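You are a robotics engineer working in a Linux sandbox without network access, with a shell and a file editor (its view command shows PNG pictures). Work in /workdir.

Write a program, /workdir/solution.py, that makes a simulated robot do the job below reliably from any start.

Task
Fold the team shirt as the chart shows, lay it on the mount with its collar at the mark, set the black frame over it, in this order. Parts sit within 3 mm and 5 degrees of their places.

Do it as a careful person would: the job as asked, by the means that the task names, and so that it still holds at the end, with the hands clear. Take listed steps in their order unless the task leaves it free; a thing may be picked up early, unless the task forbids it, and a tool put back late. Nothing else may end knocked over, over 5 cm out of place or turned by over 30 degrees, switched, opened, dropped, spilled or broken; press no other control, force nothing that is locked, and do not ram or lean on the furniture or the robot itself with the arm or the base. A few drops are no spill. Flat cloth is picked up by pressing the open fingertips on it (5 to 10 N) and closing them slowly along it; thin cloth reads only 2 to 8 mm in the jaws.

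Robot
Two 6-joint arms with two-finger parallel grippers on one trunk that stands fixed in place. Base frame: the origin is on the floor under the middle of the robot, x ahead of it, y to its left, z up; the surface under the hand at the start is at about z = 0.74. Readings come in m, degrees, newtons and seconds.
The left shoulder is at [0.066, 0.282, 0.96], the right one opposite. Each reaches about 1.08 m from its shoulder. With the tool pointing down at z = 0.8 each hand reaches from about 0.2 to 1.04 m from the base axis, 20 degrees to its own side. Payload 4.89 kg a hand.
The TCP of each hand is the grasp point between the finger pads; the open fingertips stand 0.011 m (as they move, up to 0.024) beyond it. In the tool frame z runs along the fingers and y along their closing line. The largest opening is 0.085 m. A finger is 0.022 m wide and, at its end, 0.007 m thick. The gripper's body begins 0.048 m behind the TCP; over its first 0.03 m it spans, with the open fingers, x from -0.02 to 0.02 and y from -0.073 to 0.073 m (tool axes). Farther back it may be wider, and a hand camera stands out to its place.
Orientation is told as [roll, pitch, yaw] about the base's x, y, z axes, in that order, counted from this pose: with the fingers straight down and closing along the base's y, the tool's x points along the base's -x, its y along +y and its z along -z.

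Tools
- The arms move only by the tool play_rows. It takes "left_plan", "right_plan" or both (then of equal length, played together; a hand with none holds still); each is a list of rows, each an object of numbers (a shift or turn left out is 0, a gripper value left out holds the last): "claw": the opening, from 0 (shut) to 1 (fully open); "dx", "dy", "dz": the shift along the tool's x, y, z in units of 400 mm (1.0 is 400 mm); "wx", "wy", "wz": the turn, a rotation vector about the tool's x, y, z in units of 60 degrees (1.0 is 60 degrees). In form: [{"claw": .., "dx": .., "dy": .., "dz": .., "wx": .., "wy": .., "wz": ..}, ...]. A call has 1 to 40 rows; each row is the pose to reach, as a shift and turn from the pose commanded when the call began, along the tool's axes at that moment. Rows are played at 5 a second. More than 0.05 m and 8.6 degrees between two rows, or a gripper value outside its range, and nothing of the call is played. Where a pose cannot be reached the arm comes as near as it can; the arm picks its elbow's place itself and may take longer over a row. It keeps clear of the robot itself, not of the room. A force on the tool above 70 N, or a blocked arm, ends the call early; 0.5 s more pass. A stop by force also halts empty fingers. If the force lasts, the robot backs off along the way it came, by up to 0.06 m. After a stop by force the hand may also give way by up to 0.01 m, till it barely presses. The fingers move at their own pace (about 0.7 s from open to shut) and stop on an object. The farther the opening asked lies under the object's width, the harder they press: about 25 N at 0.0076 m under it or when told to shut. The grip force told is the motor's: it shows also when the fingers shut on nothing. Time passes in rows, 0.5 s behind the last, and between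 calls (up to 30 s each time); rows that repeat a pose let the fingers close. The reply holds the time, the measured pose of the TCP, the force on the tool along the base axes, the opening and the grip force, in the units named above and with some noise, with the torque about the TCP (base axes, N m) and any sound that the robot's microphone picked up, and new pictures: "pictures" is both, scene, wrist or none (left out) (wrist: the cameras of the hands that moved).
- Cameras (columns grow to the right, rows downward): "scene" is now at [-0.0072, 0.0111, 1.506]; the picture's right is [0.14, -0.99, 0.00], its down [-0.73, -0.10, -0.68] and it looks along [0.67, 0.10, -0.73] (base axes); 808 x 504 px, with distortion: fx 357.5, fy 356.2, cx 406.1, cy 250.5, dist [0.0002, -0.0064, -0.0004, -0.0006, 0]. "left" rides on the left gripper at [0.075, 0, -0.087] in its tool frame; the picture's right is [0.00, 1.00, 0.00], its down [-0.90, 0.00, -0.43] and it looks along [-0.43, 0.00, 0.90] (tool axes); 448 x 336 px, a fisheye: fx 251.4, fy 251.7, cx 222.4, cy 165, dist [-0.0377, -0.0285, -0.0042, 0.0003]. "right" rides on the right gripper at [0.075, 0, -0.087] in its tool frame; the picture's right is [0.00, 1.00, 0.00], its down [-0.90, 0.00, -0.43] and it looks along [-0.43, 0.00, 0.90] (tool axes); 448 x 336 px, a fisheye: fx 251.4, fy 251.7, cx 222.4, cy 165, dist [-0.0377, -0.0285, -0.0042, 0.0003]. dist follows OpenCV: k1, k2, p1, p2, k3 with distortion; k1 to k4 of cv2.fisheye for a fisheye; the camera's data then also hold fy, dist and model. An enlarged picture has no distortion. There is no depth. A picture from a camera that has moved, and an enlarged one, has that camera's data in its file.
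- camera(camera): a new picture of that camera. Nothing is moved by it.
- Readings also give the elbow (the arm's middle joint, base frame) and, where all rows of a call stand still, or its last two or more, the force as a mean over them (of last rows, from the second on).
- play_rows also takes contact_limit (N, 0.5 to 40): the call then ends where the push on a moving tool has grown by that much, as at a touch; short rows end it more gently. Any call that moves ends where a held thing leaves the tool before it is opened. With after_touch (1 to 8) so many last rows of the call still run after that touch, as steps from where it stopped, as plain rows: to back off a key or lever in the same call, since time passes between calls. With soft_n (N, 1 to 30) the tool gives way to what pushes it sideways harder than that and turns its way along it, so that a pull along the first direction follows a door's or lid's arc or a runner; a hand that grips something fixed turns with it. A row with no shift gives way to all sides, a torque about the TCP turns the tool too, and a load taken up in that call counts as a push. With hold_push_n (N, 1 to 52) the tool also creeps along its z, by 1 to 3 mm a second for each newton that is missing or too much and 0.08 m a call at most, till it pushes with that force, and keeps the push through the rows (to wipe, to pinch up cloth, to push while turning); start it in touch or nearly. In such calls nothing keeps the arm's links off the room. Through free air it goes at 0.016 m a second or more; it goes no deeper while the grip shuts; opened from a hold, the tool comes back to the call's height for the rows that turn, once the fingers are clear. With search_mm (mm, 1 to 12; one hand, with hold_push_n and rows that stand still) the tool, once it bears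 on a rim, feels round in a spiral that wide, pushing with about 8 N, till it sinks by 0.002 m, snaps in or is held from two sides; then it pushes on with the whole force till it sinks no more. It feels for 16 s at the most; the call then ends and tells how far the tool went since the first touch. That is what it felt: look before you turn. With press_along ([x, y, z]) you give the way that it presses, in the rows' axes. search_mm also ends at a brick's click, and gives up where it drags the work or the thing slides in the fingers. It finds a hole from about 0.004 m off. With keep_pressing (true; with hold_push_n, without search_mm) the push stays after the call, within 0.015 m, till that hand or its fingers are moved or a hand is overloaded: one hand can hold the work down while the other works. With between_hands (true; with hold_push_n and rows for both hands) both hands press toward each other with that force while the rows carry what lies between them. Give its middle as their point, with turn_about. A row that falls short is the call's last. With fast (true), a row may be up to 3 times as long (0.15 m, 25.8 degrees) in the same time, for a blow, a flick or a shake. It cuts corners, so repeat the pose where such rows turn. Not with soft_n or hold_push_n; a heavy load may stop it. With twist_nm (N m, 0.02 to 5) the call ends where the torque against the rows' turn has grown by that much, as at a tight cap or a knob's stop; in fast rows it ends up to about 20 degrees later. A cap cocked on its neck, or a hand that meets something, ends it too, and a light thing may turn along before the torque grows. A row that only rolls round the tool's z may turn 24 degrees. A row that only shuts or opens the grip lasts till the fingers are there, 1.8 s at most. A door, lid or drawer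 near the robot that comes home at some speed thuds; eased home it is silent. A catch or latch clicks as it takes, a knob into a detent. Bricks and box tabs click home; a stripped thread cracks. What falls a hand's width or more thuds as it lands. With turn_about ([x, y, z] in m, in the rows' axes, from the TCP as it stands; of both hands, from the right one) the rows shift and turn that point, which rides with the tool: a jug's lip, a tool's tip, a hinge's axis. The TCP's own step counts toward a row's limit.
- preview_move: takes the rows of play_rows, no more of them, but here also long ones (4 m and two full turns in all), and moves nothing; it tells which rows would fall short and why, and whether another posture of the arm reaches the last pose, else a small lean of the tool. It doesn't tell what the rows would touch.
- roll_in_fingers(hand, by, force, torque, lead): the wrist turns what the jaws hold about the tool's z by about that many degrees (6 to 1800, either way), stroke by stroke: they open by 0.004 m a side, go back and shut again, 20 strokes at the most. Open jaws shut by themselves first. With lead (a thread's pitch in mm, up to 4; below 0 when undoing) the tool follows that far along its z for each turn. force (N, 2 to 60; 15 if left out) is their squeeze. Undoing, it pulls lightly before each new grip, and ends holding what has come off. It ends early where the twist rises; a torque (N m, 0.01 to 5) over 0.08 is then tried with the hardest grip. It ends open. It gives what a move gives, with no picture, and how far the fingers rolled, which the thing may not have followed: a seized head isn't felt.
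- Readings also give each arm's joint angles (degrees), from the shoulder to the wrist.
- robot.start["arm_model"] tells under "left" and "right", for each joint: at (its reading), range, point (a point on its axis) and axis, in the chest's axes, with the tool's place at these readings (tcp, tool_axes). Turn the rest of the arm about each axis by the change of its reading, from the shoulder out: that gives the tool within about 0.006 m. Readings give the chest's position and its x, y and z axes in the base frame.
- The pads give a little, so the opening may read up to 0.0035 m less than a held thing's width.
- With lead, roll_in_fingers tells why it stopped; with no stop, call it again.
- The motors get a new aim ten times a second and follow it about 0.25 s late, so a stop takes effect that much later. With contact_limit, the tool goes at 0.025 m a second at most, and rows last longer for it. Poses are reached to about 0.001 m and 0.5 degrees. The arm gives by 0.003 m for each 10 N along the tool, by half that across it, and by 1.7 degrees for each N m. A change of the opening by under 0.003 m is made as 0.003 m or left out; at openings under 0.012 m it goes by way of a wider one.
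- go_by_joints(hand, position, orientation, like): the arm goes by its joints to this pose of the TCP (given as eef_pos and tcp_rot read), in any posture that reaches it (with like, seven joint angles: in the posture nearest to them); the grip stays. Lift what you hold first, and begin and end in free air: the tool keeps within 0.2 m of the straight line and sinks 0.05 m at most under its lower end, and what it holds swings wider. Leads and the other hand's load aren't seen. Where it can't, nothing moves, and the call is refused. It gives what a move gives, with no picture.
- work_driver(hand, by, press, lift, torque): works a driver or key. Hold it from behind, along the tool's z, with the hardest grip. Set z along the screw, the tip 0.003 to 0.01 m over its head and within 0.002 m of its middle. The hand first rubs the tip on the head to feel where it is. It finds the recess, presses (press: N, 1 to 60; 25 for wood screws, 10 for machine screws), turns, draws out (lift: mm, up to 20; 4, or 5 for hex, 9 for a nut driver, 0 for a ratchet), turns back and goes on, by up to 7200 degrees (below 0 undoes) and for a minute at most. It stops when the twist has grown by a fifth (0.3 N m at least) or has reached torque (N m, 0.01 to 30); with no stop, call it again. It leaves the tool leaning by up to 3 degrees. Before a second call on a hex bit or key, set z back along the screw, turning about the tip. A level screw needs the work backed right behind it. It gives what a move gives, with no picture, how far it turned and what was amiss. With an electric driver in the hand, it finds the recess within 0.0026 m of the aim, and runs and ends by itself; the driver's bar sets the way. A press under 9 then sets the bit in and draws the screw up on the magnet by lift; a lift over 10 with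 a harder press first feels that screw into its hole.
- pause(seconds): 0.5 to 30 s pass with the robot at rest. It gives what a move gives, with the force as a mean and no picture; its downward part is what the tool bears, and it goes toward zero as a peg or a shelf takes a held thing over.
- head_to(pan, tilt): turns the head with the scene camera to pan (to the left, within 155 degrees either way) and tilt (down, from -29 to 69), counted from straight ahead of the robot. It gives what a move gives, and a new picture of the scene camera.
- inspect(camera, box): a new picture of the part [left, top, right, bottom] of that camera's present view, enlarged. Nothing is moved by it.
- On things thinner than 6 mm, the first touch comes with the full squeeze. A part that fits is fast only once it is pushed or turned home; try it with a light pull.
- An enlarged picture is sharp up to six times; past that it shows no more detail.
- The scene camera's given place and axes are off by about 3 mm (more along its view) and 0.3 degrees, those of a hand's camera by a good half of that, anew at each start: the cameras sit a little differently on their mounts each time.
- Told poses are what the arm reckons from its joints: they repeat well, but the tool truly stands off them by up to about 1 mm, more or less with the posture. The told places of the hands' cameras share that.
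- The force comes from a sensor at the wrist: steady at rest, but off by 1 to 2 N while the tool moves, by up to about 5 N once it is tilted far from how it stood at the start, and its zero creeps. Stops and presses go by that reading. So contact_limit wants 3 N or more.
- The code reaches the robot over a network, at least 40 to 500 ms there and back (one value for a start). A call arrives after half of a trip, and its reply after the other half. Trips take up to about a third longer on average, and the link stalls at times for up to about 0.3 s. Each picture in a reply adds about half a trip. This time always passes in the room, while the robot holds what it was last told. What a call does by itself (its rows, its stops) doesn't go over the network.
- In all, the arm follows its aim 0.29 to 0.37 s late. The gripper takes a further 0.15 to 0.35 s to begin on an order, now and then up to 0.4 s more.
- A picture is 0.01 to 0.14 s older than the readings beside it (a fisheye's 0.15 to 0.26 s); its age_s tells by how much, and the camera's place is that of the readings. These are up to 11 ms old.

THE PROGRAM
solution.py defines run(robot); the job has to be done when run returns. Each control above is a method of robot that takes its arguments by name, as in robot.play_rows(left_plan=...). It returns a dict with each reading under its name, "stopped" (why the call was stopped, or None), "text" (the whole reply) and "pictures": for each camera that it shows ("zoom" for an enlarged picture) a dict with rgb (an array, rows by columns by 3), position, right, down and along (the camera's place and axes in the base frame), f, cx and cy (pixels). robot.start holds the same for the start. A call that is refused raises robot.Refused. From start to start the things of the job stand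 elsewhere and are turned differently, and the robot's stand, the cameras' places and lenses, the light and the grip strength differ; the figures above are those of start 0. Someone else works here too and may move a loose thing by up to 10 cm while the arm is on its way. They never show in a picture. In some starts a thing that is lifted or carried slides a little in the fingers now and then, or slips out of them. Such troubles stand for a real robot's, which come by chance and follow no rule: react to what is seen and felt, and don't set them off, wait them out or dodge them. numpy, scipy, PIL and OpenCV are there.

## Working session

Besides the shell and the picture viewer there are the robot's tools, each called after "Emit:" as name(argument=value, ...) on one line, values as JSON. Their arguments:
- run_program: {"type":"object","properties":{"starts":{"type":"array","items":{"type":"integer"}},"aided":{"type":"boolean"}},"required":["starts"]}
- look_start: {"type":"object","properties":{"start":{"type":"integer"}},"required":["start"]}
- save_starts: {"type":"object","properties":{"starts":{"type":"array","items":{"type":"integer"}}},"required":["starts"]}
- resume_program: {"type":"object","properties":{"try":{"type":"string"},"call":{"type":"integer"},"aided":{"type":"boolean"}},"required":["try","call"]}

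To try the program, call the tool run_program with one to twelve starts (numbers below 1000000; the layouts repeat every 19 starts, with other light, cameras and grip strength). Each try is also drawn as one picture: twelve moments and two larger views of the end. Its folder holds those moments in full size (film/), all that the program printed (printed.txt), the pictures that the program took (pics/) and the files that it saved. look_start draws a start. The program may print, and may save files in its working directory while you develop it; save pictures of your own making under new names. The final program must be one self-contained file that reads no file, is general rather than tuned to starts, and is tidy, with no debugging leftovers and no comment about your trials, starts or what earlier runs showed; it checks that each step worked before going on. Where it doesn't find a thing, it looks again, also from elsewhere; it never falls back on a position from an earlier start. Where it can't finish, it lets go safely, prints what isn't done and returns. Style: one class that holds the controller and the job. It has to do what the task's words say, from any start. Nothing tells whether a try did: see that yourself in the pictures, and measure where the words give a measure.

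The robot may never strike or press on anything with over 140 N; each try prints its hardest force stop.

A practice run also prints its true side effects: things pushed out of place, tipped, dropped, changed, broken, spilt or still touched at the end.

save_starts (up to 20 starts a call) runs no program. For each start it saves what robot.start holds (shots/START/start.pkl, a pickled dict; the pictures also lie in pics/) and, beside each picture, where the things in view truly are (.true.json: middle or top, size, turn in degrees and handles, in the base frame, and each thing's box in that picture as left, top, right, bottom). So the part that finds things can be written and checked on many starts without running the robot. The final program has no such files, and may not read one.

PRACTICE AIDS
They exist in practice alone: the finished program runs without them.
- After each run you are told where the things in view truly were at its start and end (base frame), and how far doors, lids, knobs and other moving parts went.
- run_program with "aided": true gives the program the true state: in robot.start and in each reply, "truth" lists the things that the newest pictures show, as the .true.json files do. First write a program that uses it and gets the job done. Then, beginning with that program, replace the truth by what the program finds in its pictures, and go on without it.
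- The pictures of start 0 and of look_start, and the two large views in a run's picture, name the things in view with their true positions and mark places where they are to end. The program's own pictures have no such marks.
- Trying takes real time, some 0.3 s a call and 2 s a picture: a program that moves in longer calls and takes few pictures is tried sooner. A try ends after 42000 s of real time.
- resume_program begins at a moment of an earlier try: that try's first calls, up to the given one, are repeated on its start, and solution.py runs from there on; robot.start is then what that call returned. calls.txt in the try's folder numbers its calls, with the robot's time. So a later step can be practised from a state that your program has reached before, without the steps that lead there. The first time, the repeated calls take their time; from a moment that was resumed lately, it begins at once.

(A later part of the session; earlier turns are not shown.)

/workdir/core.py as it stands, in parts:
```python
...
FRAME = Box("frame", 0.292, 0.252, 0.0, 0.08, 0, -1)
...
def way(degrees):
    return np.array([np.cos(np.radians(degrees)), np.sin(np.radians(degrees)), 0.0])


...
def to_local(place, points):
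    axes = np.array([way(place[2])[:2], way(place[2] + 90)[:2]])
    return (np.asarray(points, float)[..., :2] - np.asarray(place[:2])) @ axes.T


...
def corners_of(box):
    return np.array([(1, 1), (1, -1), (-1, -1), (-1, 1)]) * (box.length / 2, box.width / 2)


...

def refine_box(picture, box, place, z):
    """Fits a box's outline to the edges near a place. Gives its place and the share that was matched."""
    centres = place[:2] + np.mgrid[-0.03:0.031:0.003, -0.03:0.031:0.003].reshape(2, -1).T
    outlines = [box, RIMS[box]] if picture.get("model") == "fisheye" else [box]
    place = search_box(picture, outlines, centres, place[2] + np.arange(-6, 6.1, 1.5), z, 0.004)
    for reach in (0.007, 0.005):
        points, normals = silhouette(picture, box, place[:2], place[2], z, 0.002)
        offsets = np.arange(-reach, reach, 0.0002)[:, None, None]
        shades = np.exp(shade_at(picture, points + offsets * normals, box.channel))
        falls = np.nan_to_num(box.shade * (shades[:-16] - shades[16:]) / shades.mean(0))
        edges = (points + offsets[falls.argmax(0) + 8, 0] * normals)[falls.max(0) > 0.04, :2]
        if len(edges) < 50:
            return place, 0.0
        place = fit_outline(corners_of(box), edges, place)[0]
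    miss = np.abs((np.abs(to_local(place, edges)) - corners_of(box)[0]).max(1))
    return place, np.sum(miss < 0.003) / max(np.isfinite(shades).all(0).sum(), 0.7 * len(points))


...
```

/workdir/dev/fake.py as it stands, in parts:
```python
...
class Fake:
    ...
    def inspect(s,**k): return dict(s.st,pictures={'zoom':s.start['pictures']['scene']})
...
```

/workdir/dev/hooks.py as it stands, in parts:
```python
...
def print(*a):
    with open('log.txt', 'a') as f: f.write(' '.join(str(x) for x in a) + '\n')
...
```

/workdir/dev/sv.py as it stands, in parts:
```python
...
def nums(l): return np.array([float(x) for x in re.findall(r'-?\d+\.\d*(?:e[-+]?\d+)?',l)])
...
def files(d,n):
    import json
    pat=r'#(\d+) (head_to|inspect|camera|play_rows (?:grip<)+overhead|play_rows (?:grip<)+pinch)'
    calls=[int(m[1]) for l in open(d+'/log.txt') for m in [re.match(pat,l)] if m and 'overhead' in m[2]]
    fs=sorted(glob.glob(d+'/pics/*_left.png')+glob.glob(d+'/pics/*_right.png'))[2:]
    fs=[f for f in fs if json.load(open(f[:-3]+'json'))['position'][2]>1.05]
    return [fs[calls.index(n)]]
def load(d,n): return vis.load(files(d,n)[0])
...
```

View /tmp/m.png

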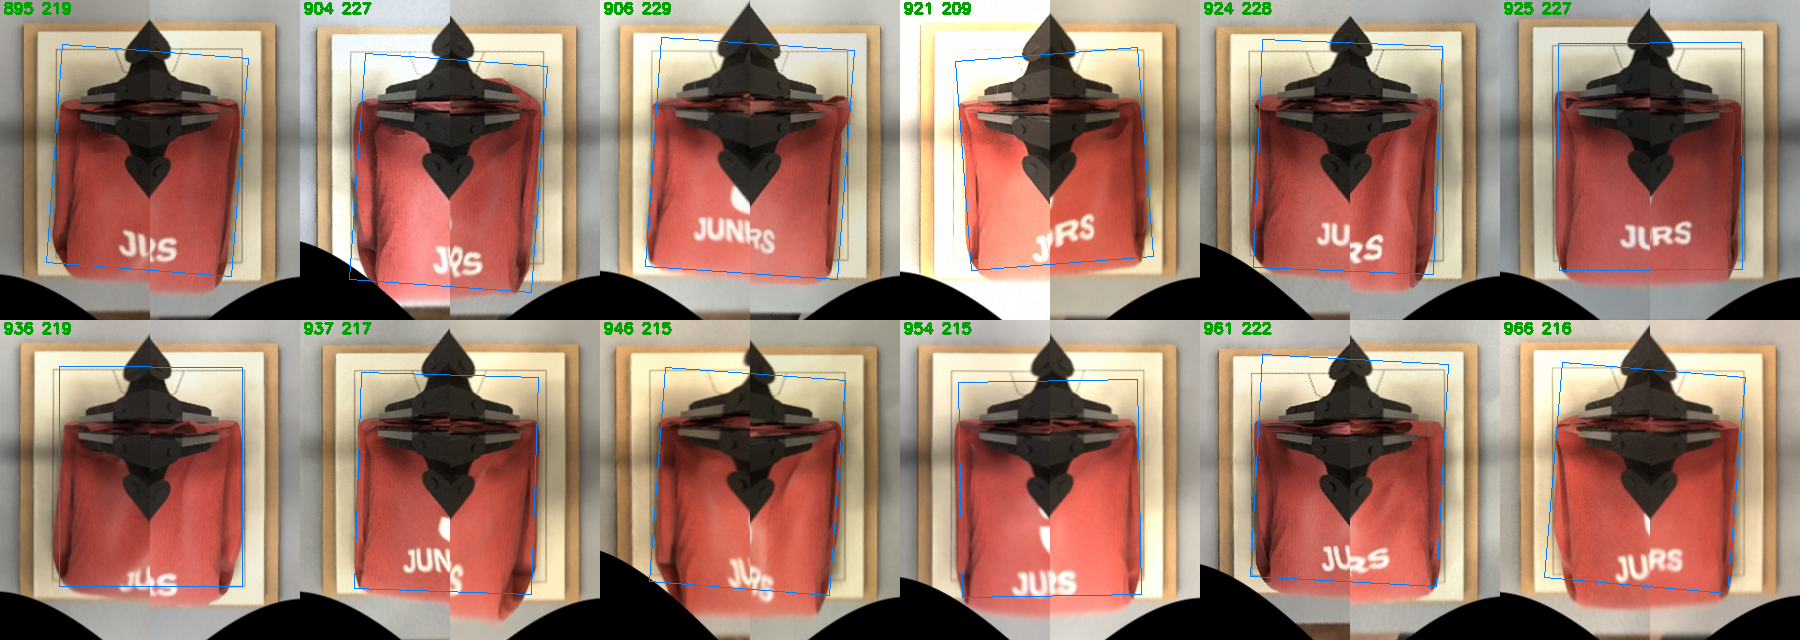

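```bash
cd /workdir && python3 - <<'E'
import cv2,numpy as np
d='dev/keep/023_start980/pics/'
ims=[cv2.resize(cv2.imread(d+f),(448,336)) for f in ['129_zoom.png','138_left.png','138_right.png','149_zoom.png','158_left.png','158_right.png']]
cv2.imwrite('/tmp/m.png',np.vstack([np.hstack(ims[i:i+3]) for i in (0,3)]))
E
sed -n 118,148p dev/keep/023_start980/calls.txt | tr '\n' ';'; grep -h -B1 -A3 -E 'STOP|ODD' dev/keep/02[012]*/log.txt | grep -o -E '(STOP|ODD)[^|]*' | sed 's/[0-9.]\+/N/g' | cut -c1-130 | sort | uniq -c | sort -rn | head -20
```

```text
118 291.6 s play_rows;119 294.4 s play_rows;120 301.3 s play_rows;121 304.0 s play_rows;122 305.7 s play_rows;123 310.8 s play_rows;124 314.5 s play_rows;125 315.9 s head_to;126 316.4 s inspect;127 318.2 s play_rows;128 323.8 s play_rows;129 325.0 s play_rows;130 331.7 s play_rows;131 332.8 s play_rows;132 339.0 s play_rows;133 344.9 s play_rows;134 346.1 s play_rows;135 347.8 s play_rows;136 350.5 s play_rows;137 354.5 s play_rows;138 356.3 s play_rows;139 358.4 s play_rows;140 363.1 s play_rows;141 364.5 s head_to;142 365.1 s inspect;143 366.8 s play_rows;144 371.9 s play_rows;145 373.1 s play_rows;146 379.8 s play_rows;147 380.9 s play_rows;148 385.6 s play_rows;    132 STOP stopped in row N (right hand): the force on the tool changed by as much as was asked; the commanded pose now lies on the row'
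    100 STOP stopped in row N (left hand): the force on the tool changed by as much as was asked; the commanded pose now lies on the row's
      2 ODD ["left hand out of reach,approached as far as the arm can:row N (row N: the arm can't take that pose from this posture; short 
```

View /tmp/m.png

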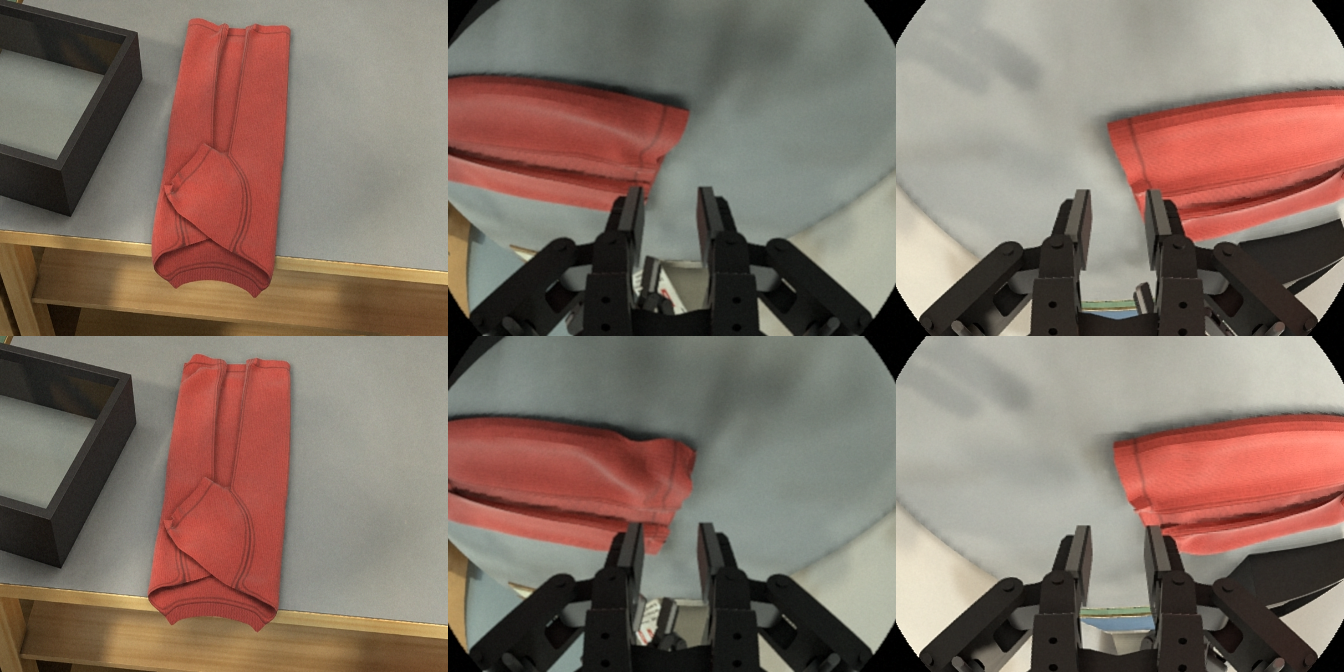

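```bash
cd /workdir && grep -E 'ODD' dev/keep/02[012]*/log.txt | cut -c1-700; grep -B3 -A1 'frame is not where' dev/keep/022*/log.txt | cut -c1-150 | head -20;  grep -E 'BOX frame' dev/keep/022_start921/log.txt | head -12
```

```text
dev/keep/020_start745/log.txt:#114 play_rows slide<draw_over_edge<attempt<work t=281.4 wall=1839 STOP stopped in row 4 (left hand): the force on the tool changed by as much as was asked; the commanded pose now lies on the row's line,as far along as th ODD ['stopped in row 4 (left hand):the force on the tool changed by as much as was asked; the commanded pose now li'] | l [0.6164,0.1522,0.7647] r[0.0,-0.1,-85.8] F[0.2,-0.3,2.3] w0.0799 g0.6
dev/keep/020_start745/log.txt:#115 play_rows slide<draw_over_edge<attempt<work t=283.7 wall=1894 STOP stopped in row 4 (right hand): the force on the tool changed by as much as was asked; the commanded pose now lies on the row's line,as far along as t ODD ['stopped in row 4 (right hand):the force on the tool changed by as much as was asked; the commanded pose now li'] | r [0.6264,0.0216,0.765] r[-0.3,-0.1,94.4] F[0.0,-0.4,2.3] w0.0807 g0.6
dev/keep/020_start745/log.txt:#164 play_rows slide<square_on_field<square_on_field<square t=423.0 wall=2990 STOP stopped in row 4 (left hand): the force on the tool changed by as much as was asked; the commanded pose now lies on the row's line,as far along as th ODD ['stopped in row 4 (left hand):the force on the tool changed by as much as was asked; the commanded pose now li'] | l [0.7038,-0.1622,0.7802] r[0.0,0.0,-86.4] F[1.0,0.0,3.0] w0.0807 g0.5
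dev/keep/020_start745/log.txt:#165 play_rows slide<square_on_field<square_on_field<square t=425.2 wall=3086 STOP stopped in row 4 (right hand): the force on the tool changed by as much as was asked; the commanded pose now lies on the row's line,as far along as t ODD ['stopped in row 4 (right hand):the force on the tool changed by as much as was asked; the commanded pose now li'] | r [0.7114,-0.2942,0.7806] r[0.1,0.2,94.0] F[0.8,-0.1,1.9] w0.0803 g0.6
dev/keep/020_start745/log.txt:#212 play_rows carry_frame<set_frame<attempt<work t=572.6 wall=3533 STOP stopped in row 13 (left hand): the force on the tool changed by as much as was asked; the commanded pose now lies on the row's line,as far along as t ODD ['stopped in row 13 (left hand):the force on the tool changed by as much as was asked; the commanded pose now li'] | l [0.6115,-0.1242,0.8392] r[-0.2,-0.1,7.0] F[-0.5,0.1,-1.7] w0.0133 g27.7 | r [0.8493,-0.3369,0.8397] r[-0.1,0.1,7.0] F[1.9,0.7,-1.9] w0.0133 g27.5
dev/keep/020_start752/log.txt:#106 play_rows slide<fold_hem<attempt<work t=235.1 wall=1683 STOP stopped in row 4 (right hand): the force on the tool changed by as much as was asked; the commanded pose now lies on the row's line,as far along as t ODD ['stopped in row 4 (right hand):the force on the tool changed by as much as was asked; the commanded pose now li'] | r [0.9026,-0.137,0.7594] r[0.0,-12.0,-3.7] F[-0.2,-0.1,2.7] w0.0806 g0.8
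dev/keep/020_start752/log.txt:#107 play_rows slide<fold_hem<attempt<work t=237.2 wall=1721 STOP stopped in row 4 (left hand): the force on the tool changed by as much as was asked; the commanded pose now lies on the row's line,as far along as th ODD ['stopped in row 4 (left hand):the force on the tool changed by as much as was asked; the commanded pose now li'] | l [0.6244,-0.1182,0.7611] r[-0.2,-0.2,-3.8] F[-0.7,0.3,1.5] w0.0806 g1.2
dev/keep/020_start752/log.txt:#150 play_rows slide<draw_over_edge<attempt<work t=351.4 wall=2230 STOP stopped in row 4 (left hand): the force on the tool changed by as much as was asked; the commanded pose now lies on the row's line,as far along as th ODD ['stopped in row 4 (left hand):the force on the tool changed by as much as was asked; the commanded pose now li'] | l [0.6504,0.0905,0.7644] r[-0.1,-0.1,-92.2] F[-1.1,1.0,2.1] w0.0802 g1.2
dev/keep/020_start752/log.txt:#151 play_rows slide<draw_over_edge<attempt<work t=353.5 wall=2317 STOP stopped in row 4 (right hand): the force on the tool changed by as much as was asked; the commanded pose now lies on the row's line,as far along as t ODD ['stopped in row 4 (right hand):the force on the tool changed by as much as was asked; the commanded pose now li'] | r [0.646,-0.0419,0.7647] r[-0.3,0.0,88.0] F[0.0,-0.7,2.5] w0.0802 g0.5
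dev/keep/020_start752/log.txt:#208 play_rows slide<square_on_field<square_on_field<square t=507.7 wall=3357 STOP stopped in row 3 (left hand): the force on the tool changed by as much as was asked; the commanded pose now lies on the row's line,as far along as th ODD ['stopped in row 3 (left hand):the force on the tool changed by as much as was asked; the commanded pose now li'] | l [0.755,-0.1536,0.7794] r[0.0,-0.2,-95.1] F[-1.3,0.8,2.2] w0.0809 g0.0
dev/keep/020_start752/log.txt:#209 play_rows slide<square_on_field<square_on_field<square t=509.7 wall=3421 STOP stopped in row 4 (right hand): the force on the tool changed by as much as was asked; the commanded pose now lies on the row's line,as far along as t ODD ['stopped in row 4 (right hand):the force on the tool changed by as much as was asked; the commanded pose now li'] | r [0.7431,-0.2855,0.7807] r[0.0,0.1,84.9] F[0.0,-0.2,1.9] w0.0806 g0.1
dev/keep/020_start752/log.txt:#256 play_rows carry_frame<set_frame<attempt<work t=646.1 wall=3785 STOP stopped in row 13 (right hand): the force on the tool changed by as much as was asked; the commanded pose now lies on the row's line,as far along as  ODD ['stopped in row 13 (right hand):the force on the tool changed by as much as was asked; the commanded pose now li'] | l [0.6146,-0.1439,0.8454] r[-0.2,0.2,84.2] F[2.7,-1.3,-3.3] w0.0129 g41.4 | r [0.8801,-0.2927,0.8454] r[0.2,0.0,84.3] F[-2.6,2.0,-2.3] w0.0129 g40.5
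dev/keep/020_start752/log.txt:#258 play_rows carry_frame<set_frame<attempt<work t=652.6 wall=3825 STOP stopped in row 4 (right hand): the force on the tool changed by as much as was asked; the commanded pose now lies on the row's line,as far along as t ODD ['stopped in row 4 (right hand):the force on the tool changed by as much as was asked; the commanded pose now li'] | l [0.6142,-0.1436,0.8401] r[-0.1,0.4,84.3] F[2.9,-2.0,-4.3] w0.0129 g40.9 | r [0.8799,-0.2925,0.8398] r[0.2,0.2,84.4] F[-3.9,2.3,-1.3] w0.0129 g41.2
dev/keep/020_start752/log.txt:#294 play_rows frame_is_down<put_mount_back<attempt<work t=753.0 wall=4074 STOP stopped in row 7 (right hand): the force on the tool changed by as much as was asked; the commanded pose now lies on the row's line,as far along as t ODD ['stopped in row 7 (right hand):the force on the tool changed by as much as was asked; the commanded pose now li'] | r [0.8862,-0.514,0.8595] r[0.0,-0.2,-0.2] F[0.3,0.5,0.8] w0.0 g32.5
dev/keep/020_start752/log.txt:#303 play_rows frame_is_down<put_mount_back<attempt<work t=780.1 wall=4119 STOP stopped in row 7 (right hand): the force on the tool changed by as much as was asked; the commanded pose now lies on the row's line,as far along as t ODD ['stopped in row 7 (right hand):the force on the tool changed by as much as was asked; the commanded pose now li'] | r [0.8862,-0.5134,0.8594] r[0.1,0.0,0.1] F[0.0,-0.4,1.1] w0.0 g33.3
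dev/keep/020_start752/log.txt:#312 play_rows frame_is_down<put_mount_back<attempt<work t=807.0 wall=4168 STOP stopped in row 7 (right hand): the force on the tool changed by as much as was asked; the commanded pose now lies on the row's line,as far along as t ODD ['stopped in row 7 (right hand):the force on the tool changed by as much as was asked; the commanded pose now li'] | r [0.8867,-0.514,0.8594] r[-0.1,-0.2,-0.1] F[-0.1,0.3,1.0] w0.0 g29.3
dev/keep/020_start754/log.txt:#113 play_rows slide<draw_over_edge<attempt<work t=290.9 wall=1757 STOP stopped in row 4 (left hand): the force on the tool changed by as much as was asked; the commanded pose now lies on the row's line,as far along as th ODD ['stopped in row 4 (left hand):the force on the tool changed by as much as was asked; the commanded pose now li'] | l [0.5527,-0.0246,0.7641] r[0.2,0.0,-88.8] F[-0.4,0.5,2.6] w0.0809 g1.1
dev/keep/020_start754/log.txt:#114 play_rows slide<draw_over_edge<attempt<work t=293.3 wall=1810 STOP stopped in row 4 (right hand): the force on the tool changed by as much as was asked; the commanded pose now lies on the row's line,as far along as t ODD ['stopped in row 4 (right hand):the force on the tool changed by as much as was asked; the commanded pose now li'] | r [0.555,-0.1562,0.7637] r[-0.1,-0.1,90.9] F[0.0,0.3,2.4] w0.0806 g0.2
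dev/keep/020_start754/log.txt:#163 play_rows slide<square_on_field<square_on_field<square t=435.8 wall=2887 STOP stopped in row 4 (left hand): the force on the tool changed by as much as was asked; the commanded pose now lies on the row's line,as far along as th ODD ['stopped in row 4 (left hand):the force on the tool changed by as much as was asked; the commanded pose now li'] | l [0.5995,-0.1625,0.7792] r[-0.2,0.2,-88.8] F[-1.2,0.3,3.2] w0.0809 g1.0
dev/keep/020_start754/log.txt:#164 play_rows slide<square_on_field<square_on_field<square t=438.2 wall=2957 STOP stopped in row 4 (right hand): the force on the tool changed by as much as was asked; the commanded pose now lies on the row's line,as far along as t ODD ['stopped in row 4 (right hand):the force on the tool changed by as much as was asked; the commanded pose now li'] | r [0.602,-0.2947,0.7797] r[-0.2,0.3,91.4] F[-0.1,0.3,2.6] w0.0806 g0.4
dev/keep/020_start754/log.txt:#211 play_rows carry_frame<set_frame<attempt<work t=592.8 wall=3469 STOP stopped in row 13 (right hand): the force on the tool changed by as much as was asked; the commanded pose now lies on the row's line,as far along as  ODD ['stopped in row 13 (right hand):the force on the tool changed by as much as was asked; the commanded pose now li'] | l [0.4761,-0.1743,0.839] r[-0.1,-0.2,91.7] F[0.4,1.6,-2.4] w0.0133 g32.2 | r [0.7593,-0.287,0.8397] r[0.0,-0.2,91.7] F[-1.2,-1.3,-1.8] w0.0129 g31.5
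dev/keep/020_start754/log.txt:#247 play_rows frame_is_down<put_mount_back<attempt<work t=702.9 wall=3740 STOP stopped in row 7 (right hand): the force on the tool changed by as much as was asked; the commanded pose now lies on the row's line,as far along as t ODD ['stopped in row 7 (right hand):the force on the tool changed by as much as was asked; the commanded pose now li'] | r [0.7864,-0.4102,0.8603] r[0.3,0.0,0.0] F[-0.1,0.2,0.7] w0.0 g24.9
dev/keep/020_start754/log.txt:#256 play_rows frame_is_down<put_mount_back<attempt<work t=732.0 wall=3794 STOP stopped in row 7 (right hand): the force on the tool changed by as much as was asked; the commanded pose now lies on the row's line,as far along as t ODD ['stopped in row 7 (right hand):the force on the tool changed by as much as was asked; the commanded pose now li'] | r [0.7852,-0.4068,0.8602] r[0.1,0.1,0.1] F[-0.2,0.3,1.8] w0.0 g25.8
dev/keep/020_start754/log.txt:#265 play_rows frame_is_down<put_mount_back<attempt<work t=761.4 wall=3852 STOP stopped in row 7 (right hand): the force on the tool changed by as much as was asked; the commanded pose now lies on the row's line,as far along as t ODD ['stopped in row 7 (right hand):the force on the tool changed by as much as was asked; the commanded pose now li'] | r [0.7875,-0.4116,0.8601] r[0.1,0.0,-0.2] F[0.2,0.2,1.7] w0.0 g24.2
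dev/keep/020_start760/log.txt:#116 play_rows slide<draw_over_edge<attempt<work t=276.2 wall=1748 STOP stopped in row 4 (left hand): the force on the tool changed by as much as was asked; the commanded pose now lies on the row's line,as far along as th ODD ['stopped in row 4 (left hand):the force on the tool changed by as much as was asked; the commanded pose now li'] | l [0.5888,0.1188,0.7639] r[0.1,0.0,-95.4] F[-0.3,-0.1,2.2] w0.0805 g1.1
dev/keep/020_start760/log.txt:#117 play_rows slide<draw_over_edge<attempt<work t=278.5 wall=1803 STOP stopped in row 4 (right hand): the force on the tool changed by as much as was asked; the commanded pose now lies on the row's line,as far along as t ODD ['stopped in row 4 (right hand):the force on the tool changed by as much as was asked; the commanded pose now li'] | r [0.5761,-0.0114,0.764] r[0.2,0.1,84.5] F[-0.3,-0.1,3.0] w0.08 g1.1
dev/keep/020_start760/log.txt:#166 play_rows slide<square_on_field<square_on_field<square t=405.9 wall=2713 STOP stopped in row 4 (left hand): the force on the tool changed by as much as was asked; the commanded pose now lies on the row's line,as far along as th ODD ['stopped in row 4 (left hand):the force on the tool changed by as much as was asked; the commanded pose now li'] | l [0.6363,-0.1651,0.7796] r[-0.1,-0.3,-93.9] F[0.0,-0.6,1.5] w0.08 g0.9
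dev/keep/020_start760/log.txt:#167 play_rows slide<square_on_field<square_on_field<square t=407.9 wall=2781 STOP stopped in row 4 (right hand): the force on the tool changed by as much as was asked; the commanded pose now lies on the row's line,as far along as t ODD ['stopped in row 4 (right hand):the force on the tool changed by as much as was asked; the commanded pose now li'] | r [0.6265,-0.2974,0.7799] r[-0.2,0.1,85.8] F[-0.4,0.3,2.0] w0.0805 g0.9
dev/keep/020_start760/log.txt:#214 play_rows carry_frame<set_frame<attempt<work t=552.1 wall=3209 STOP stopped in row 14 (left hand): the force on the tool changed by as much as was asked; the commanded pose now lies on the row's line,as far along as t ODD ['stopped in row 14 (left hand):the force on the tool changed by as much as was asked; the commanded pose now li'] | l [0.5181,-0.1665,0.8397] r[0.3,0.0,87.0] F[-1.2,0.1,-2.2] w0.0127 g44.9 | r [0.7906,-0.3017,0.8403] r[0.1,0.1,87.0] F[1.5,-0.7,-2.6] w0.0127 g45.3
dev/keep/020_start760/log.txt:#250 play_rows frame_is_down<put_mount_back<attempt<work t=651.1 wall=3475 STOP stopped in row 7 (right hand): the force on the tool changed by as much as was asked; the commanded pose now lies on the row's line,as far along as t ODD ['stopped in row 7 (right hand):the force on the tool changed by as much as was asked; the commanded pose now li'] | r [0.8054,-0.3112,0.86] r[-0.3,-0.1,-0.2] F[0.0,0.1,1.8] w0.0 g34.9
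dev/keep/020_start760/log.txt:#259 play_rows frame_is_down<put_mount_back<attempt<work t=679.0 wall=3523 STOP stopped in row 7 (right hand): the force on the tool changed by as much as was asked; the commanded pose now lies on the row's line,as far along as t ODD ['stopped in row 7 (right hand):the force on the tool changed by as much as was asked; the commanded pose now li'] | r [0.8047,-0.3108,0.8601] r[0.0,0.1,-0.2] F[0.1,-0.8,1.6] w0.0 g35.2
dev/keep/020_start760/log.txt:#268 play_rows frame_is_down<put_mount_back<attempt<work t=706.7 wall=3573 STOP stopped in row 7 (right hand): the force on the tool changed by as much as was asked; the commanded pose now lies on the row's line,as far along as t ODD ['stopped in row 7 (right hand):the force on the tool changed by as much as was asked; the commanded pose now li'] | r [0.8048,-0.3103,0.86] r[-0.2,0.3,-0.2] F[0.0,-0.2,1.6] w0.0 g36.2
dev/keep/020_start768/log.txt:#114 play_rows slide<draw_over_edge<attempt<work t=267.6 wall=1923 STOP stopped in row 4 (left hand): the force on the tool changed by as much as was asked; the commanded pose now lies on the row's line,as far along as th ODD ['stopped in row 4 (left hand):the force on the tool changed by as much as was asked; the commanded pose now li'] | l [0.6169,0.1698,0.7648] r[-0.1,0.0,-88.8] F[0.0,0.4,2.1] w0.0804 g0.4
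< truncated lines 34-208 >
...ow's line,as far along as t ODD ['stopped in row 4 (right hand):the force on the tool changed by as much as was asked; the commanded pose now li'] | r [0.618,0.0884,0.7594] r[0.0,0.2,5.5] F[-0.2,0.2,2.6] w0.0807 g1.4
dev/keep/022_start946/log.txt:#127 play_rows slide<draw_over_edge<attempt<work t=296.4 wall=2114 STOP stopped in row 4 (left hand): the force on the tool changed by as much as was asked; the commanded pose now lies on the row's line,as far along as th ODD ['stopped in row 4 (left hand):the force on the tool changed by as much as was asked; the commanded pose now li'] | l [0.6293,0.0423,0.7633] r[0.2,0.2,-82.6] F[0.4,-0.1,2.7] w0.0805 g1.0
dev/keep/022_start946/log.txt:#128 play_rows slide<draw_over_edge<attempt<work t=298.6 wall=2166 STOP stopped in row 4 (right hand): the force on the tool changed by as much as was asked; the commanded pose now lies on the row's line,as far along as t ODD ['stopped in row 4 (right hand):the force on the tool changed by as much as was asked; the commanded pose now li'] | r [0.6463,-0.0886,0.7633] r[-0.1,0.0,97.1] F[0.2,-0.3,1.9] w0.0805 g0.1
dev/keep/022_start946/log.txt:#177 play_rows slide<square_on_field<square_on_field<attempt t=425.8 wall=3040 STOP stopped in row 4 (left hand): the force on the tool changed by as much as was asked; the commanded pose now lies on the row's line,as far along as th ODD ['stopped in row 4 (left hand):the force on the tool changed by as much as was asked; the commanded pose now li'] | l [0.7826,-0.1331,0.7804] r[0.1,0.1,-88.0] F[0.3,0.1,2.1] w0.0807 g0.8
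dev/keep/022_start946/log.txt:#178 play_rows slide<square_on_field<square_on_field<attempt t=427.9 wall=3081 STOP stopped in row 4 (right hand): the force on the tool changed by as much as was asked; the commanded pose now lies on the row's line,as far along as t ODD ['stopped in row 4 (right hand):the force on the tool changed by as much as was asked; the commanded pose now li'] | r [0.7863,-0.2653,0.7787] r[-0.2,-0.2,92.0] F[0.3,0.0,1.9] w0.0805 g0.3
dev/keep/022_start946/log.txt:#217 play_rows carry_frame<set_frame<attempt<work t=543.1 wall=3320 STOP stopped in row 14 (left hand): the force on the tool changed by as much as was asked; the commanded pose now lies on the row's line,as far along as t ODD ['stopped in row 14 (left hand):the force on the tool changed by as much as was asked; the commanded pose now li'] | l [0.6893,-0.0933,0.8392] r[-0.2,-0.3,6.2] F[1.4,-0.7,-2.2] w0.0129 g30.1 | r [0.9238,-0.3076,0.8397] r[-0.2,-0.1,6.2] F[0.0,0.8,-1.6] w0.0129 g29.4
dev/keep/022_start954/log.txt:#114 play_rows slide<draw_over_edge<attempt<work t=258.9 wall=1779 STOP stopped in row 4 (left hand): the force on the tool changed by as much as was asked; the commanded pose now lies on the row's line,as far along as th ODD ['stopped in row 4 (left hand):the force on the tool changed by as much as was asked; the commanded pose now li'] | l [0.6109,0.136,0.7635] r[0.0,-0.2,-85.6] F[-0.7,0.1,2.0] w0.0801 g0.1
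dev/keep/022_start954/log.txt:#115 play_rows slide<draw_over_edge<attempt<work t=261.1 wall=1827 STOP stopped in row 4 (right hand): the force on the tool changed by as much as was asked; the commanded pose now lies on the row's line,as far along as t ODD ['stopped in row 4 (right hand):the force on the tool changed by as much as was asked; the commanded pose now li'] | r [0.6211,0.0056,0.7645] r[0.0,-0.2,94.4] F[0.3,0.3,2.2] w0.0804 g0.8
dev/keep/022_start954/log.txt:#164 play_rows slide<square_on_field<square_on_field<attempt t=385.6 wall=2627 STOP stopped in row 4 (left hand): the force on the tool changed by as much as was asked; the commanded pose now lies on the row's line,as far along as th ODD ['stopped in row 4 (left hand):the force on the tool changed by as much as was asked; the commanded pose now li'] | l [0.6939,-0.1685,0.7788] r[0.1,0.2,-82.4] F[-0.3,-0.3,2.0] w0.0808 g0.3
dev/keep/022_start954/log.txt:#165 play_rows slide<square_on_field<square_on_field<attempt t=387.7 wall=2698 STOP stopped in row 4 (right hand): the force on the tool changed by as much as was asked; the commanded pose now lies on the row's line,as far along as t ODD ['stopped in row 4 (right hand):the force on the tool changed by as much as was asked; the commanded pose now li'] | r [0.7116,-0.3,0.7791] r[0.0,0.0,97.5] F[0.2,0.3,2.8] w0.0804 g0.6
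dev/keep/022_start954/log.txt:#217 play_rows carry_frame<set_frame<attempt<work t=526.7 wall=2992 STOP stopped in row 13 (left hand): the force on the tool changed by as much as was asked; the commanded pose now lies on the row's line,as far along as t ODD ['stopped in row 13 (left hand):the force on the tool changed by as much as was asked; the commanded pose now li'] | l [0.6132,-0.1231,0.8439] r[0.1,-0.4,6.4] F[0.6,0.3,-2.7] w0.0128 g27.0 | r [0.8488,-0.3376,0.8439] r[0.1,0.2,6.6] F[-0.9,-0.4,-2.2] w0.0128 g26.9
dev/keep/022_start954/log.txt:#219 play_rows carry_frame<set_frame<attempt<work t=532.5 wall=3036 STOP stopped in row 2 (right hand): the force on the tool changed by as much as was asked; the commanded pose now lies on the row's line,as far along as t ODD ['stopped in row 2 (right hand):the force on the tool changed by as much as was asked; the commanded pose now li'] | l [0.6133,-0.1235,0.8429] r[-0.3,-0.3,6.4] F[-0.5,0.0,-2.8] w0.0133 g27.1 | r [0.8493,-0.3378,0.8435] r[0.0,0.2,6.6] F[0.1,-1.0,-1.2] w0.0128 g27.0
dev/keep/022_start954/log.txt:#221 play_rows carry_frame<set_frame<attempt<work t=538.8 wall=3106 STOP stopped in row 3 (right hand): the force on the tool changed by as much as was asked; the commanded pose now lies on the row's line,as far along as t ODD ['stopped in row 3 (right hand):the force on the tool changed by as much as was asked; the commanded pose now li'] | l [0.6135,-0.1235,0.8424] r[0.0,-0.3,6.3] F[0.9,0.0,-2.4] w0.0133 g26.9 | r [0.8496,-0.3374,0.8432] r[0.0,-0.1,6.6] F[1.0,-0.6,-1.4] w0.0128 g26.4
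dev/keep/022_start961/log.txt:#41 play_rows grip<unclasp<drag_frame<find_room t=89.5 wall=152 ODD ["left hand out of reach,approached as far as the arm can:row 1 (row 1: the arm can't take that pose from this posture; short by 0.0 m and"] | l [0.8388,0.475,0.831] r[-0.9,-0.5,-14.2] F[0.5,0.0,0.0] w0.0456 g0.1
dev/keep/022_start961/log.txt:#124 play_rows slide<fold_hem<attempt<work t=267.2 wall=1426 STOP stopped in row 4 (right hand): the force on the tool changed by as much as was asked; the commanded pose now lies on the row's line,as far along as t ODD ['stopped in row 4 (right hand):the force on the tool changed by as much as was asked; the commanded pose now li'] | r [0.9021,-0.1237,0.7591] r[0.1,-12.0,-2.6] F[-0.4,0.0,3.1] w0.0803 g0.9
dev/keep/022_start961/log.txt:#125 play_rows slide<fold_hem<attempt<work t=269.2 wall=1466 STOP stopped in row 4 (left hand): the force on the tool changed by as much as was asked; the commanded pose now lies on the row's line,as far along as th ODD ['stopped in row 4 (left hand):the force on the tool changed by as much as was asked; the commanded pose now li'] | l [0.6242,-0.1123,0.7598] r[0.3,-0.1,-2.4] F[-0.5,0.2,2.3] w0.0803 g1.1
dev/keep/022_start961/log.txt:#168 play_rows slide<draw_over_edge<attempt<work t=390.4 wall=1993 STOP stopped in row 4 (left hand): the force on the tool changed by as much as was asked; the commanded pose now lies on the row's line,as far along as th ODD ['stopped in row 4 (left hand):the force on the tool changed by as much as was asked; the commanded pose now li'] | l [0.6489,0.0844,0.7636] r[0.1,0.3,-91.7] F[-0.2,0.3,3.3] w0.08 g0.7
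dev/keep/022_start961/log.txt:#169 play_rows slide<draw_over_edge<attempt<work t=392.7 wall=2046 STOP stopped in row 4 (right hand): the force on the tool changed by as much as was asked; the commanded pose now lies on the row's line,as far along as t ODD ['stopped in row 4 (right hand):the force on the tool changed by as much as was asked; the commanded pose now li'] | r [0.6445,-0.0477,0.7632] r[0.1,0.0,88.4] F[-0.3,-0.3,2.5] w0.0803 g0.7
dev/keep/022_start961/log.txt:#226 play_rows slide<square_on_field<square_on_field<attempt t=554.3 wall=2949 STOP stopped in row 4 (left hand): the force on the tool changed by as much as was asked; the commanded pose now lies on the row's line,as far along as th ODD ['stopped in row 4 (left hand):the force on the tool changed by as much as was asked; the commanded pose now li'] | l [0.7524,-0.1491,0.7811] r[0.1,-0.1,-98.9] F[0.1,0.3,2.0] w0.08 g0.7
dev/keep/022_start961/log.txt:#227 play_rows slide<square_on_field<square_on_field<attempt t=556.5 wall=2994 STOP stopped in row 4 (right hand): the force on the tool changed by as much as was asked; the commanded pose now lies on the row's line,as far along as t ODD ['stopped in row 4 (right hand):the force on the tool changed by as much as was asked; the commanded pose now li'] | r [0.7307,-0.2792,0.7789] r[0.0,-0.2,81.0] F[-0.9,0.2,2.6] w0.0803 g1.0
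dev/keep/022_start961/log.txt:#266 play_rows carry_frame<set_frame<attempt<work t=669.9 wall=3237 STOP stopped in row 8 (right hand): the force on the tool changed by as much as was asked; the commanded pose now lies on the row's line,as far along as t ODD ['stopped in row 8 (right hand):the force on the tool changed by as much as was asked; the commanded pose now li'] | l [0.6183,-0.1425,0.8529] r[-0.1,0.4,84.2] F[1.9,-0.7,-4.3] w0.0133 g34.8 | r [0.8836,-0.2923,0.8534] r[0.3,0.2,84.1] F[-1.2,-1.3,-1.2] w0.0127 g35.3
dev/keep/022_start966/log.txt:#114 play_rows slide<draw_over_edge<attempt<work t=262.9 wall=2039 STOP stopped in row 4 (left hand): the force on the tool changed by as much as was asked; the commanded pose now lies on the row's line,as far along as th ODD ['stopped in row 4 (left hand):the force on the tool changed by as much as was asked; the commanded pose now li'] | l [0.5994,0.0391,0.7635] r[0.1,0.2,-91.0] F[0.6,0.5,2.0] w0.0807 g0.5
dev/keep/022_start966/log.txt:#115 play_rows slide<draw_over_edge<attempt<work t=265.1 wall=2075 STOP stopped in row 4 (right hand): the force on the tool changed by as much as was asked; the commanded pose now lies on the row's line,as far along as t ODD ['stopped in row 4 (right hand):the force on the tool changed by as much as was asked; the commanded pose now li'] | r [0.5964,-0.0932,0.7634] r[-0.2,0.1,88.9] F[-0.2,-0.4,1.8] w0.0804 g0.9
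dev/keep/022_start966/log.txt:#164 play_rows slide<square_on_field<square_on_field<attempt t=393.9 wall=2952 STOP stopped in row 4 (left hand): the force on the tool changed by as much as was asked; the commanded pose now lies on the row's line,as far along as th ODD ['stopped in row 4 (left hand):the force on the tool changed by as much as was asked; the commanded pose now li'] | l [0.6602,-0.1574,0.7804] r[0.1,-0.2,-96.4] F[-0.6,0.1,1.7] w0.0804 g0.6
dev/keep/022_start966/log.txt:#165 play_rows slide<square_on_field<square_on_field<attempt t=395.9 wall=2997 STOP stopped in row 4 (right hand): the force on the tool changed by as much as was asked; the commanded pose now lies on the row's line,as far along as t ODD ['stopped in row 4 (right hand):the force on the tool changed by as much as was asked; the commanded pose now li'] | r [0.6448,-0.2899,0.7796] r[0.1,-0.2,83.5] F[-0.8,-1.3,1.8] w0.0804 g0.5
dev/keep/022_start966/log.txt:#204 play_rows carry_frame<set_frame<attempt<work t=507.3 wall=3234 STOP stopped in row 10 (right hand): the force on the tool changed by as much as was asked; the commanded pose now lies on the row's line,as far along as  ODD ['stopped in row 10 (right hand):the force on the tool changed by as much as was asked; the commanded pose now li'] | l [0.5324,-0.1666,0.8491] r[0.1,0.1,88.1] F[2.1,1.2,-2.7] w0.0132 g41.1 | r [0.8076,-0.2948,0.8494] r[0.1,-0.1,88.3] F[-2.5,-2.3,-4.1] w0.0129 g40.8
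dev/keep/022_start966/log.txt:#206 play_rows carry_frame<set_frame<attempt<work t=514.0 wall=3253 STOP stopped in row 6 (right hand): the force on the tool changed by as much as was asked; the commanded pose now lies on the row's line,as far along as t ODD ['stopped in row 6 (right hand):the force on the tool changed by as much as was asked; the commanded pose now li'] | l [0.5323,-0.1662,0.8391] r[0.1,0.1,88.0] F[0.8,1.5,-3.4] w0.0132 g40.8 | r [0.8073,-0.2952,0.8395] r[0.0,-0.1,88.2] F[-1.4,-2.1,-3.2] w0.0129 g41.2
dev/keep/022_start921/log.txt-#194 play_rows grip<overhead<locate<set_frame t=490.9 wall=3240 | l [0.7119,0.4909,1.1001] r[0.0,0.1,89.9] F[0.7,0.3,-0.
dev/keep/022_start921/log.txt-   BOX frame fisheye [  0.7194   0.4925 -55.5695] 0.55
dev/keep/022_start921/log.txt-   BOX frame fisheye [  0.721    0.4883 -55.7872] 0.58
dev/keep/022_start921/log.txt:Trying again: the frame is not where the head sees it.
dev/keep/022_start921/log.txt-#195 play_rows travel<park<views<look_for t=495.0 wall=3244 | l [0.4005,0.56,1.0593] r[0.2,0.0,0.0] F[0.8,0.1,0.2] w0.08
--
dev/keep/022_start921/log.txt-#208 play_rows grip<overhead<locate<set_frame t=531.8 wall=3300 | l [0.712,0.4907,1.1006] r[-0.3,-0.2,90.1] F[0.3,0.7,-0
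dev/keep/022_start921/log.txt-   BOX frame fisheye [  0.7196   0.4928 -55.6049] 0.53
dev/keep/022_start921/log.txt-   BOX frame fisheye [  0.7208   0.4885 -55.7848] 0.63
dev/keep/022_start921/log.txt:Trying again: the frame is not where the head sees it.
dev/keep/022_start921/log.txt-#209 play_rows travel<park<views<look_for t=535.8 wall=3305 | l [0.3997,0.5599,1.0594] r[0.0,-0.2,0.0] F[1.2,1.0,-0.6] w
--
dev/keep/022_start921/log.txt-#222 play_rows grip<overhead<locate<set_frame t=572.6 wall=3362 | l [0.7122,0.4906,1.1001] r[-0.2,-0.2,-90.0] F[0.3,0.8,
dev/keep/022_start921/log.txt-   BOX frame fisheye [  0.7208   0.4881 -55.804 ] 0.57
dev/keep/022_start921/log.txt-   BOX frame fisheye [  0.7191   0.4925 -55.4485] 0.48
dev/keep/022_start921/log.txt:Trying again: the frame is not where the head sees it.
dev/keep/022_start921/log.txt-#223 play_rows travel<park<views<look_for t=576.6 wall=3368 | l [0.4007,0.5611,1.0584] r[-0.3,-0.1,-0.1] F[0.9,0.4,-0.4]
--
dev/keep/022_start924/log.txt-#245 play_rows grip<overhead<locate<put_mount_back t=683.8 wall=3295 | r [0.7881,-0.2049,1.1004] r[0.0,0.1,89.8] F[1.3,0
dev/keep/022_start924/log.txt-   BOX frame fisheye [ 0.7818 -0.2134  2.7631] 0.53
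   BOX frame radial [  0.7121   0.4905 -55.9968] 0.85
   BOX frame radial [  0.712    0.4905 -55.9837] 0.86
   BOX frame fisheye [  0.7207   0.4879 -55.852 ] 0.59
   BOX frame fisheye [  0.7194   0.4925 -55.5229] 0.49
   BOX frame radial [  0.7119   0.4905 -56.013 ] 0.87
   BOX frame fisheye [  0.7194   0.4925 -55.5695] 0.55
   BOX frame fisheye [  0.721    0.4883 -55.7872] 0.58
   BOX frame radial [  0.7121   0.4904 -55.9952] 0.87
   BOX frame fisheye [  0.7213   0.4877 -55.9066] 0.47
   BOX frame fisheye [  0.7196   0.4928 -55.6092] 0.56
   BOX frame radial [  0.7121   0.4905 -56.0028] 0.85
   BOX frame fisheye [  0.7196   0.4928 -55.6049] 0.53
```

```bash
cd /workdir; for k in "frame fisheye" "mount fisheye" "frame radial" "mount radial"; do echo "$k: $(grep -H "BOX $k" dev/keep/01[69]*/log.txt dev/keep/02[012]*/log.txt | awk '{split($1,a,"start"); split(a[2],b,"/"); print $NF":"b[1]}' | sort -n | head -42 | tr '\n' ' ')"; done
python3 - <<'E'
import cv2,numpy as np,glob,json
ims=[]
for st,h,k in ((921,'left',-1),(921,'left',-2),(924,'right',-5),(924,'right',-6)):
    fs=[f for f in sorted(glob.glob(f'/workdir/dev/keep/022_start{st}/pics/*_{h}.png')) if json.load(open(f[:-3]+'json'))['position'][2]>1.16]
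    ims.append(cv2.resize(cv2.imread(fs[k]),None,fx=1.4,fy=1.4))
cv2.imwrite('/tmp/m.png',np.vstack([np.hstack(ims[:2]),np.hstack(ims[2:])]))
E
```

```text
frame fisheye: 0.47:921 0.48:921 0.49:921 0.5:921 0.51:487 0.51:848 0.53:921 0.53:924 0.53:924 0.53:925 0.54:891 0.54:921 0.54:924 0.54:924 0.55:487 0.55:921 0.55:921 0.56:456 0.56:828 0.56:921 0.56:925 0.56:961 0.57:895 0.57:921 0.57:921 0.58:487 0.58:812 0.58:848 0.58:891 0.58:921 0.58:924 0.58:924 0.58:937 0.59:780 0.59:862 0.59:891 0.59:921 0.59:921 0.59:924 0.59:924 0.59:925 0.59:937 
mount fisheye: 0.73:478 0.73:478 0.74:707 0.76:707 0.77:478 0.77:478 0.77:478 0.77:707 0.8:457 0.8:707 0.8:707 0.8:707 0.81:707 0.82:707 0.83:471 0.83:478 0.84:707 0.84:727 0.84:870 0.85:457 0.85:457 0.85:471 0.85:478 0.85:707 0.85:707 0.85:725 0.85:727 0.85:870 0.86:707 0.86:727 0.86:727 0.86:736 0.86:736 0.86:736 0.86:736 0.87:457 0.87:457 0.87:471 0.87:725 0.88:457 0.88:478 0.88:486 
frame radial: 0.62:754 0.64:471 0.64:772 0.65:772 0.67:471 0.67:479 0.67:862 0.68:471 0.68:715 0.69:745 0.71:809 0.72:809 0.73:456 0.73:752 0.73:884 0.73:936 0.74:752 0.74:752 0.74:787 0.74:787 0.74:809 0.74:847 0.75:493 0.75:752 0.76:489 0.76:745 0.76:752 0.76:847 0.76:884 0.76:936 0.77:754 0.77:760 0.77:961 0.78:457 0.78:487 0.78:754 0.78:768 0.78:780 0.78:924 0.78:925 0.78:936 0.79:772 
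mount radial: 0.5:895 0.52:924 0.54:780 0.55:819 0.55:925 0.56:467 0.56:895 0.56:924 0.57:937 0.59:873 0.59:904 0.61:904 0.61:904 0.62:456 0.62:780 0.62:873 0.62:925 0.64:906 0.65:467 0.65:467 0.66:467 0.66:487 0.66:736 0.66:906 0.67:828 0.68:456 0.68:695 0.68:937 0.69:461 0.69:736 0.69:847 0.69:946 0.7:486 0.7:486 0.7:707 0.7:847 0.7:847 0.7:847 0.71:487 0.71:754 0.71:754 0.71:848 
```

View /tmp/m.png

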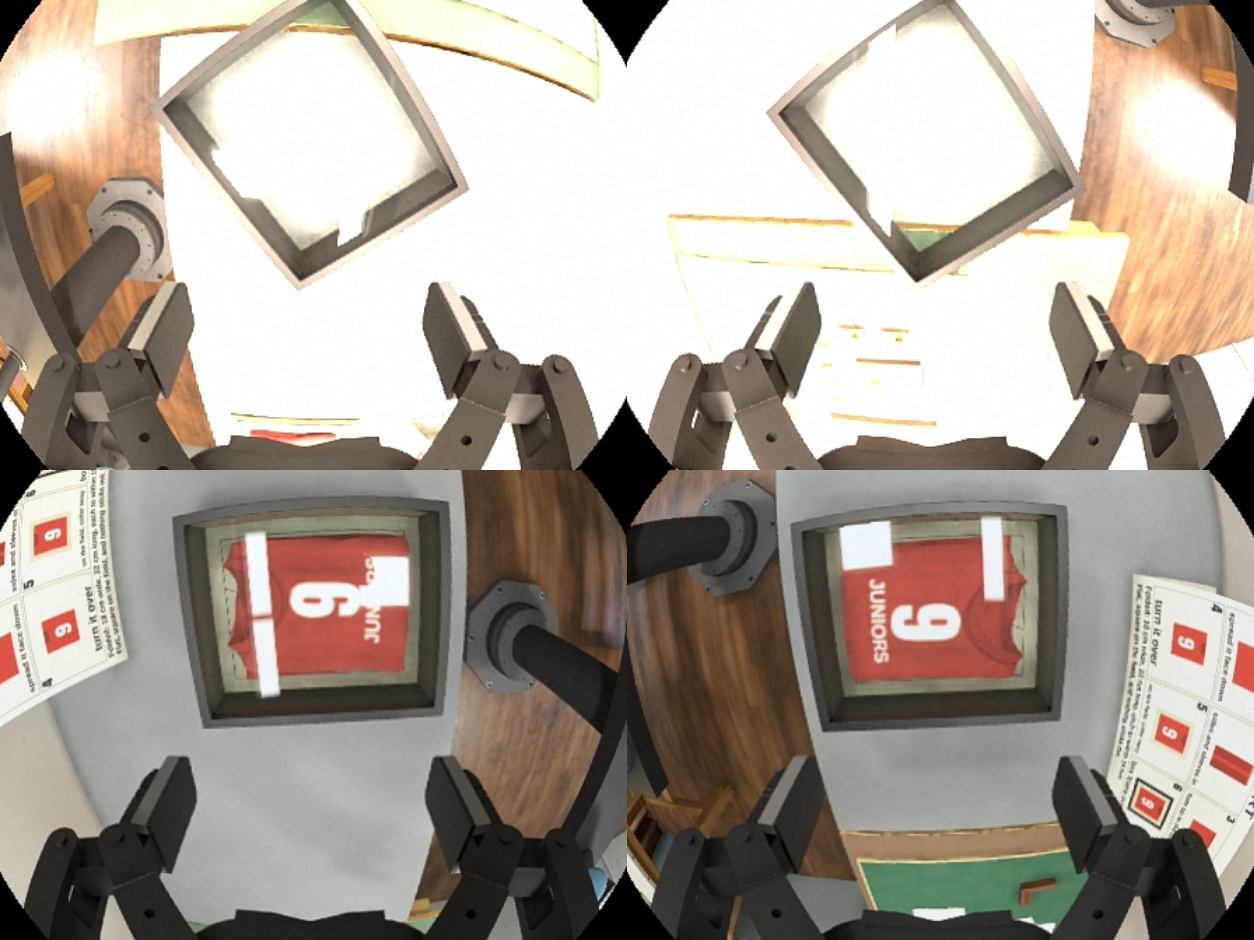

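```bash
cd /workdir && cat > dev/t_share.py <<'E'
import sys,glob,re,json,os,inspect; sys.path[:0]=['/workdir','/workdir/dev']
import core
from core import *
import vis
from sv import nums
from multiprocessing import Pool
src=inspect.getsource(core.refine_box).replace('def refine_box','def rb').replace('return place, 0.0','return place,np.ones(1),1')
src=src[:src.index('    miss =')]+"    return place,(np.abs(to_local(place, edges)) - corners_of(box)[0]).max(1),max(np.isfinite(shades).all(0).sum(), 0.7 * len(points))\n"
exec(src)
def one(d):
    fs=sorted(glob.glob(d+'/pics/*_left.png')+glob.glob(d+'/pics/*_right.png'))[2:]
    fs=[f for f in fs if json.load(open(f[:-3]+'json'))['position'][2]>1.16]
    B=[nums(l) for l in open(d+'/log.txt') if 'BOX frame fish' in l]; out=[]; rng=np.random.default_rng(0)
    if len(B)!=len(fs): return []
    for f,b in zip(fs,B):
        p=vis.load(f); row=[int(d.split('start')[1])]
        for g in (b[:3],b[:3]+way(rng.uniform(0,360))*rng.uniform(.05,.1)):
            pl,m,n=rb(p,FRAME,g,.74); row+=[np.sum(np.abs(m)<.003)/n,np.sum(np.abs(m-np.median(m))<.002)/n,np.median(m)*1000,np.linalg.norm((pl-b[:3])[:2])*1000]
        out.append(row)
    return out
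A=np.array(sum(Pool(8).map(one,sorted(glob.glob('dev/keep/02[012]_*'))),[])); np.save('/tmp/A.npy',A)
np.set_printoptions(precision=2,suppress=True,linewidth=200); q=[0,1,5,25,50,75,95,99,100]
print(len(A)); print(np.percentile(A[:,1:4],q,axis=0).T); W=A[A[:,8]>6]; print(len(W)); print(np.percentile(W[:,5:8],q,axis=0).T)
E
nproc; OMP_NUM_THREADS=1 OPENBLAS_NUM_THREADS=1 python3 dev/t_share.py
```

```text
2
440
[[ 0.46  0.49  0.59  0.73  0.88  0.96  1.    1.    1.  ]
 [ 0.29  0.46  0.54  0.82  0.95  1.    1.    1.    1.  ]
 [-1.91 -1.65 -1.3  -0.45  1.11  2.15  2.58  2.76  3.08]]
428
[[   0.      0.      0.21    0.36    0.48    0.57    0.75    0.86    0.93]
 [   0.09    0.12    0.19    0.33    0.48    0.56    0.74    1.      1.  ]
 [  -2.44   -1.94   -1.34   -0.55    0.02    1.35    2.37 1000.   1000.  ]]
```

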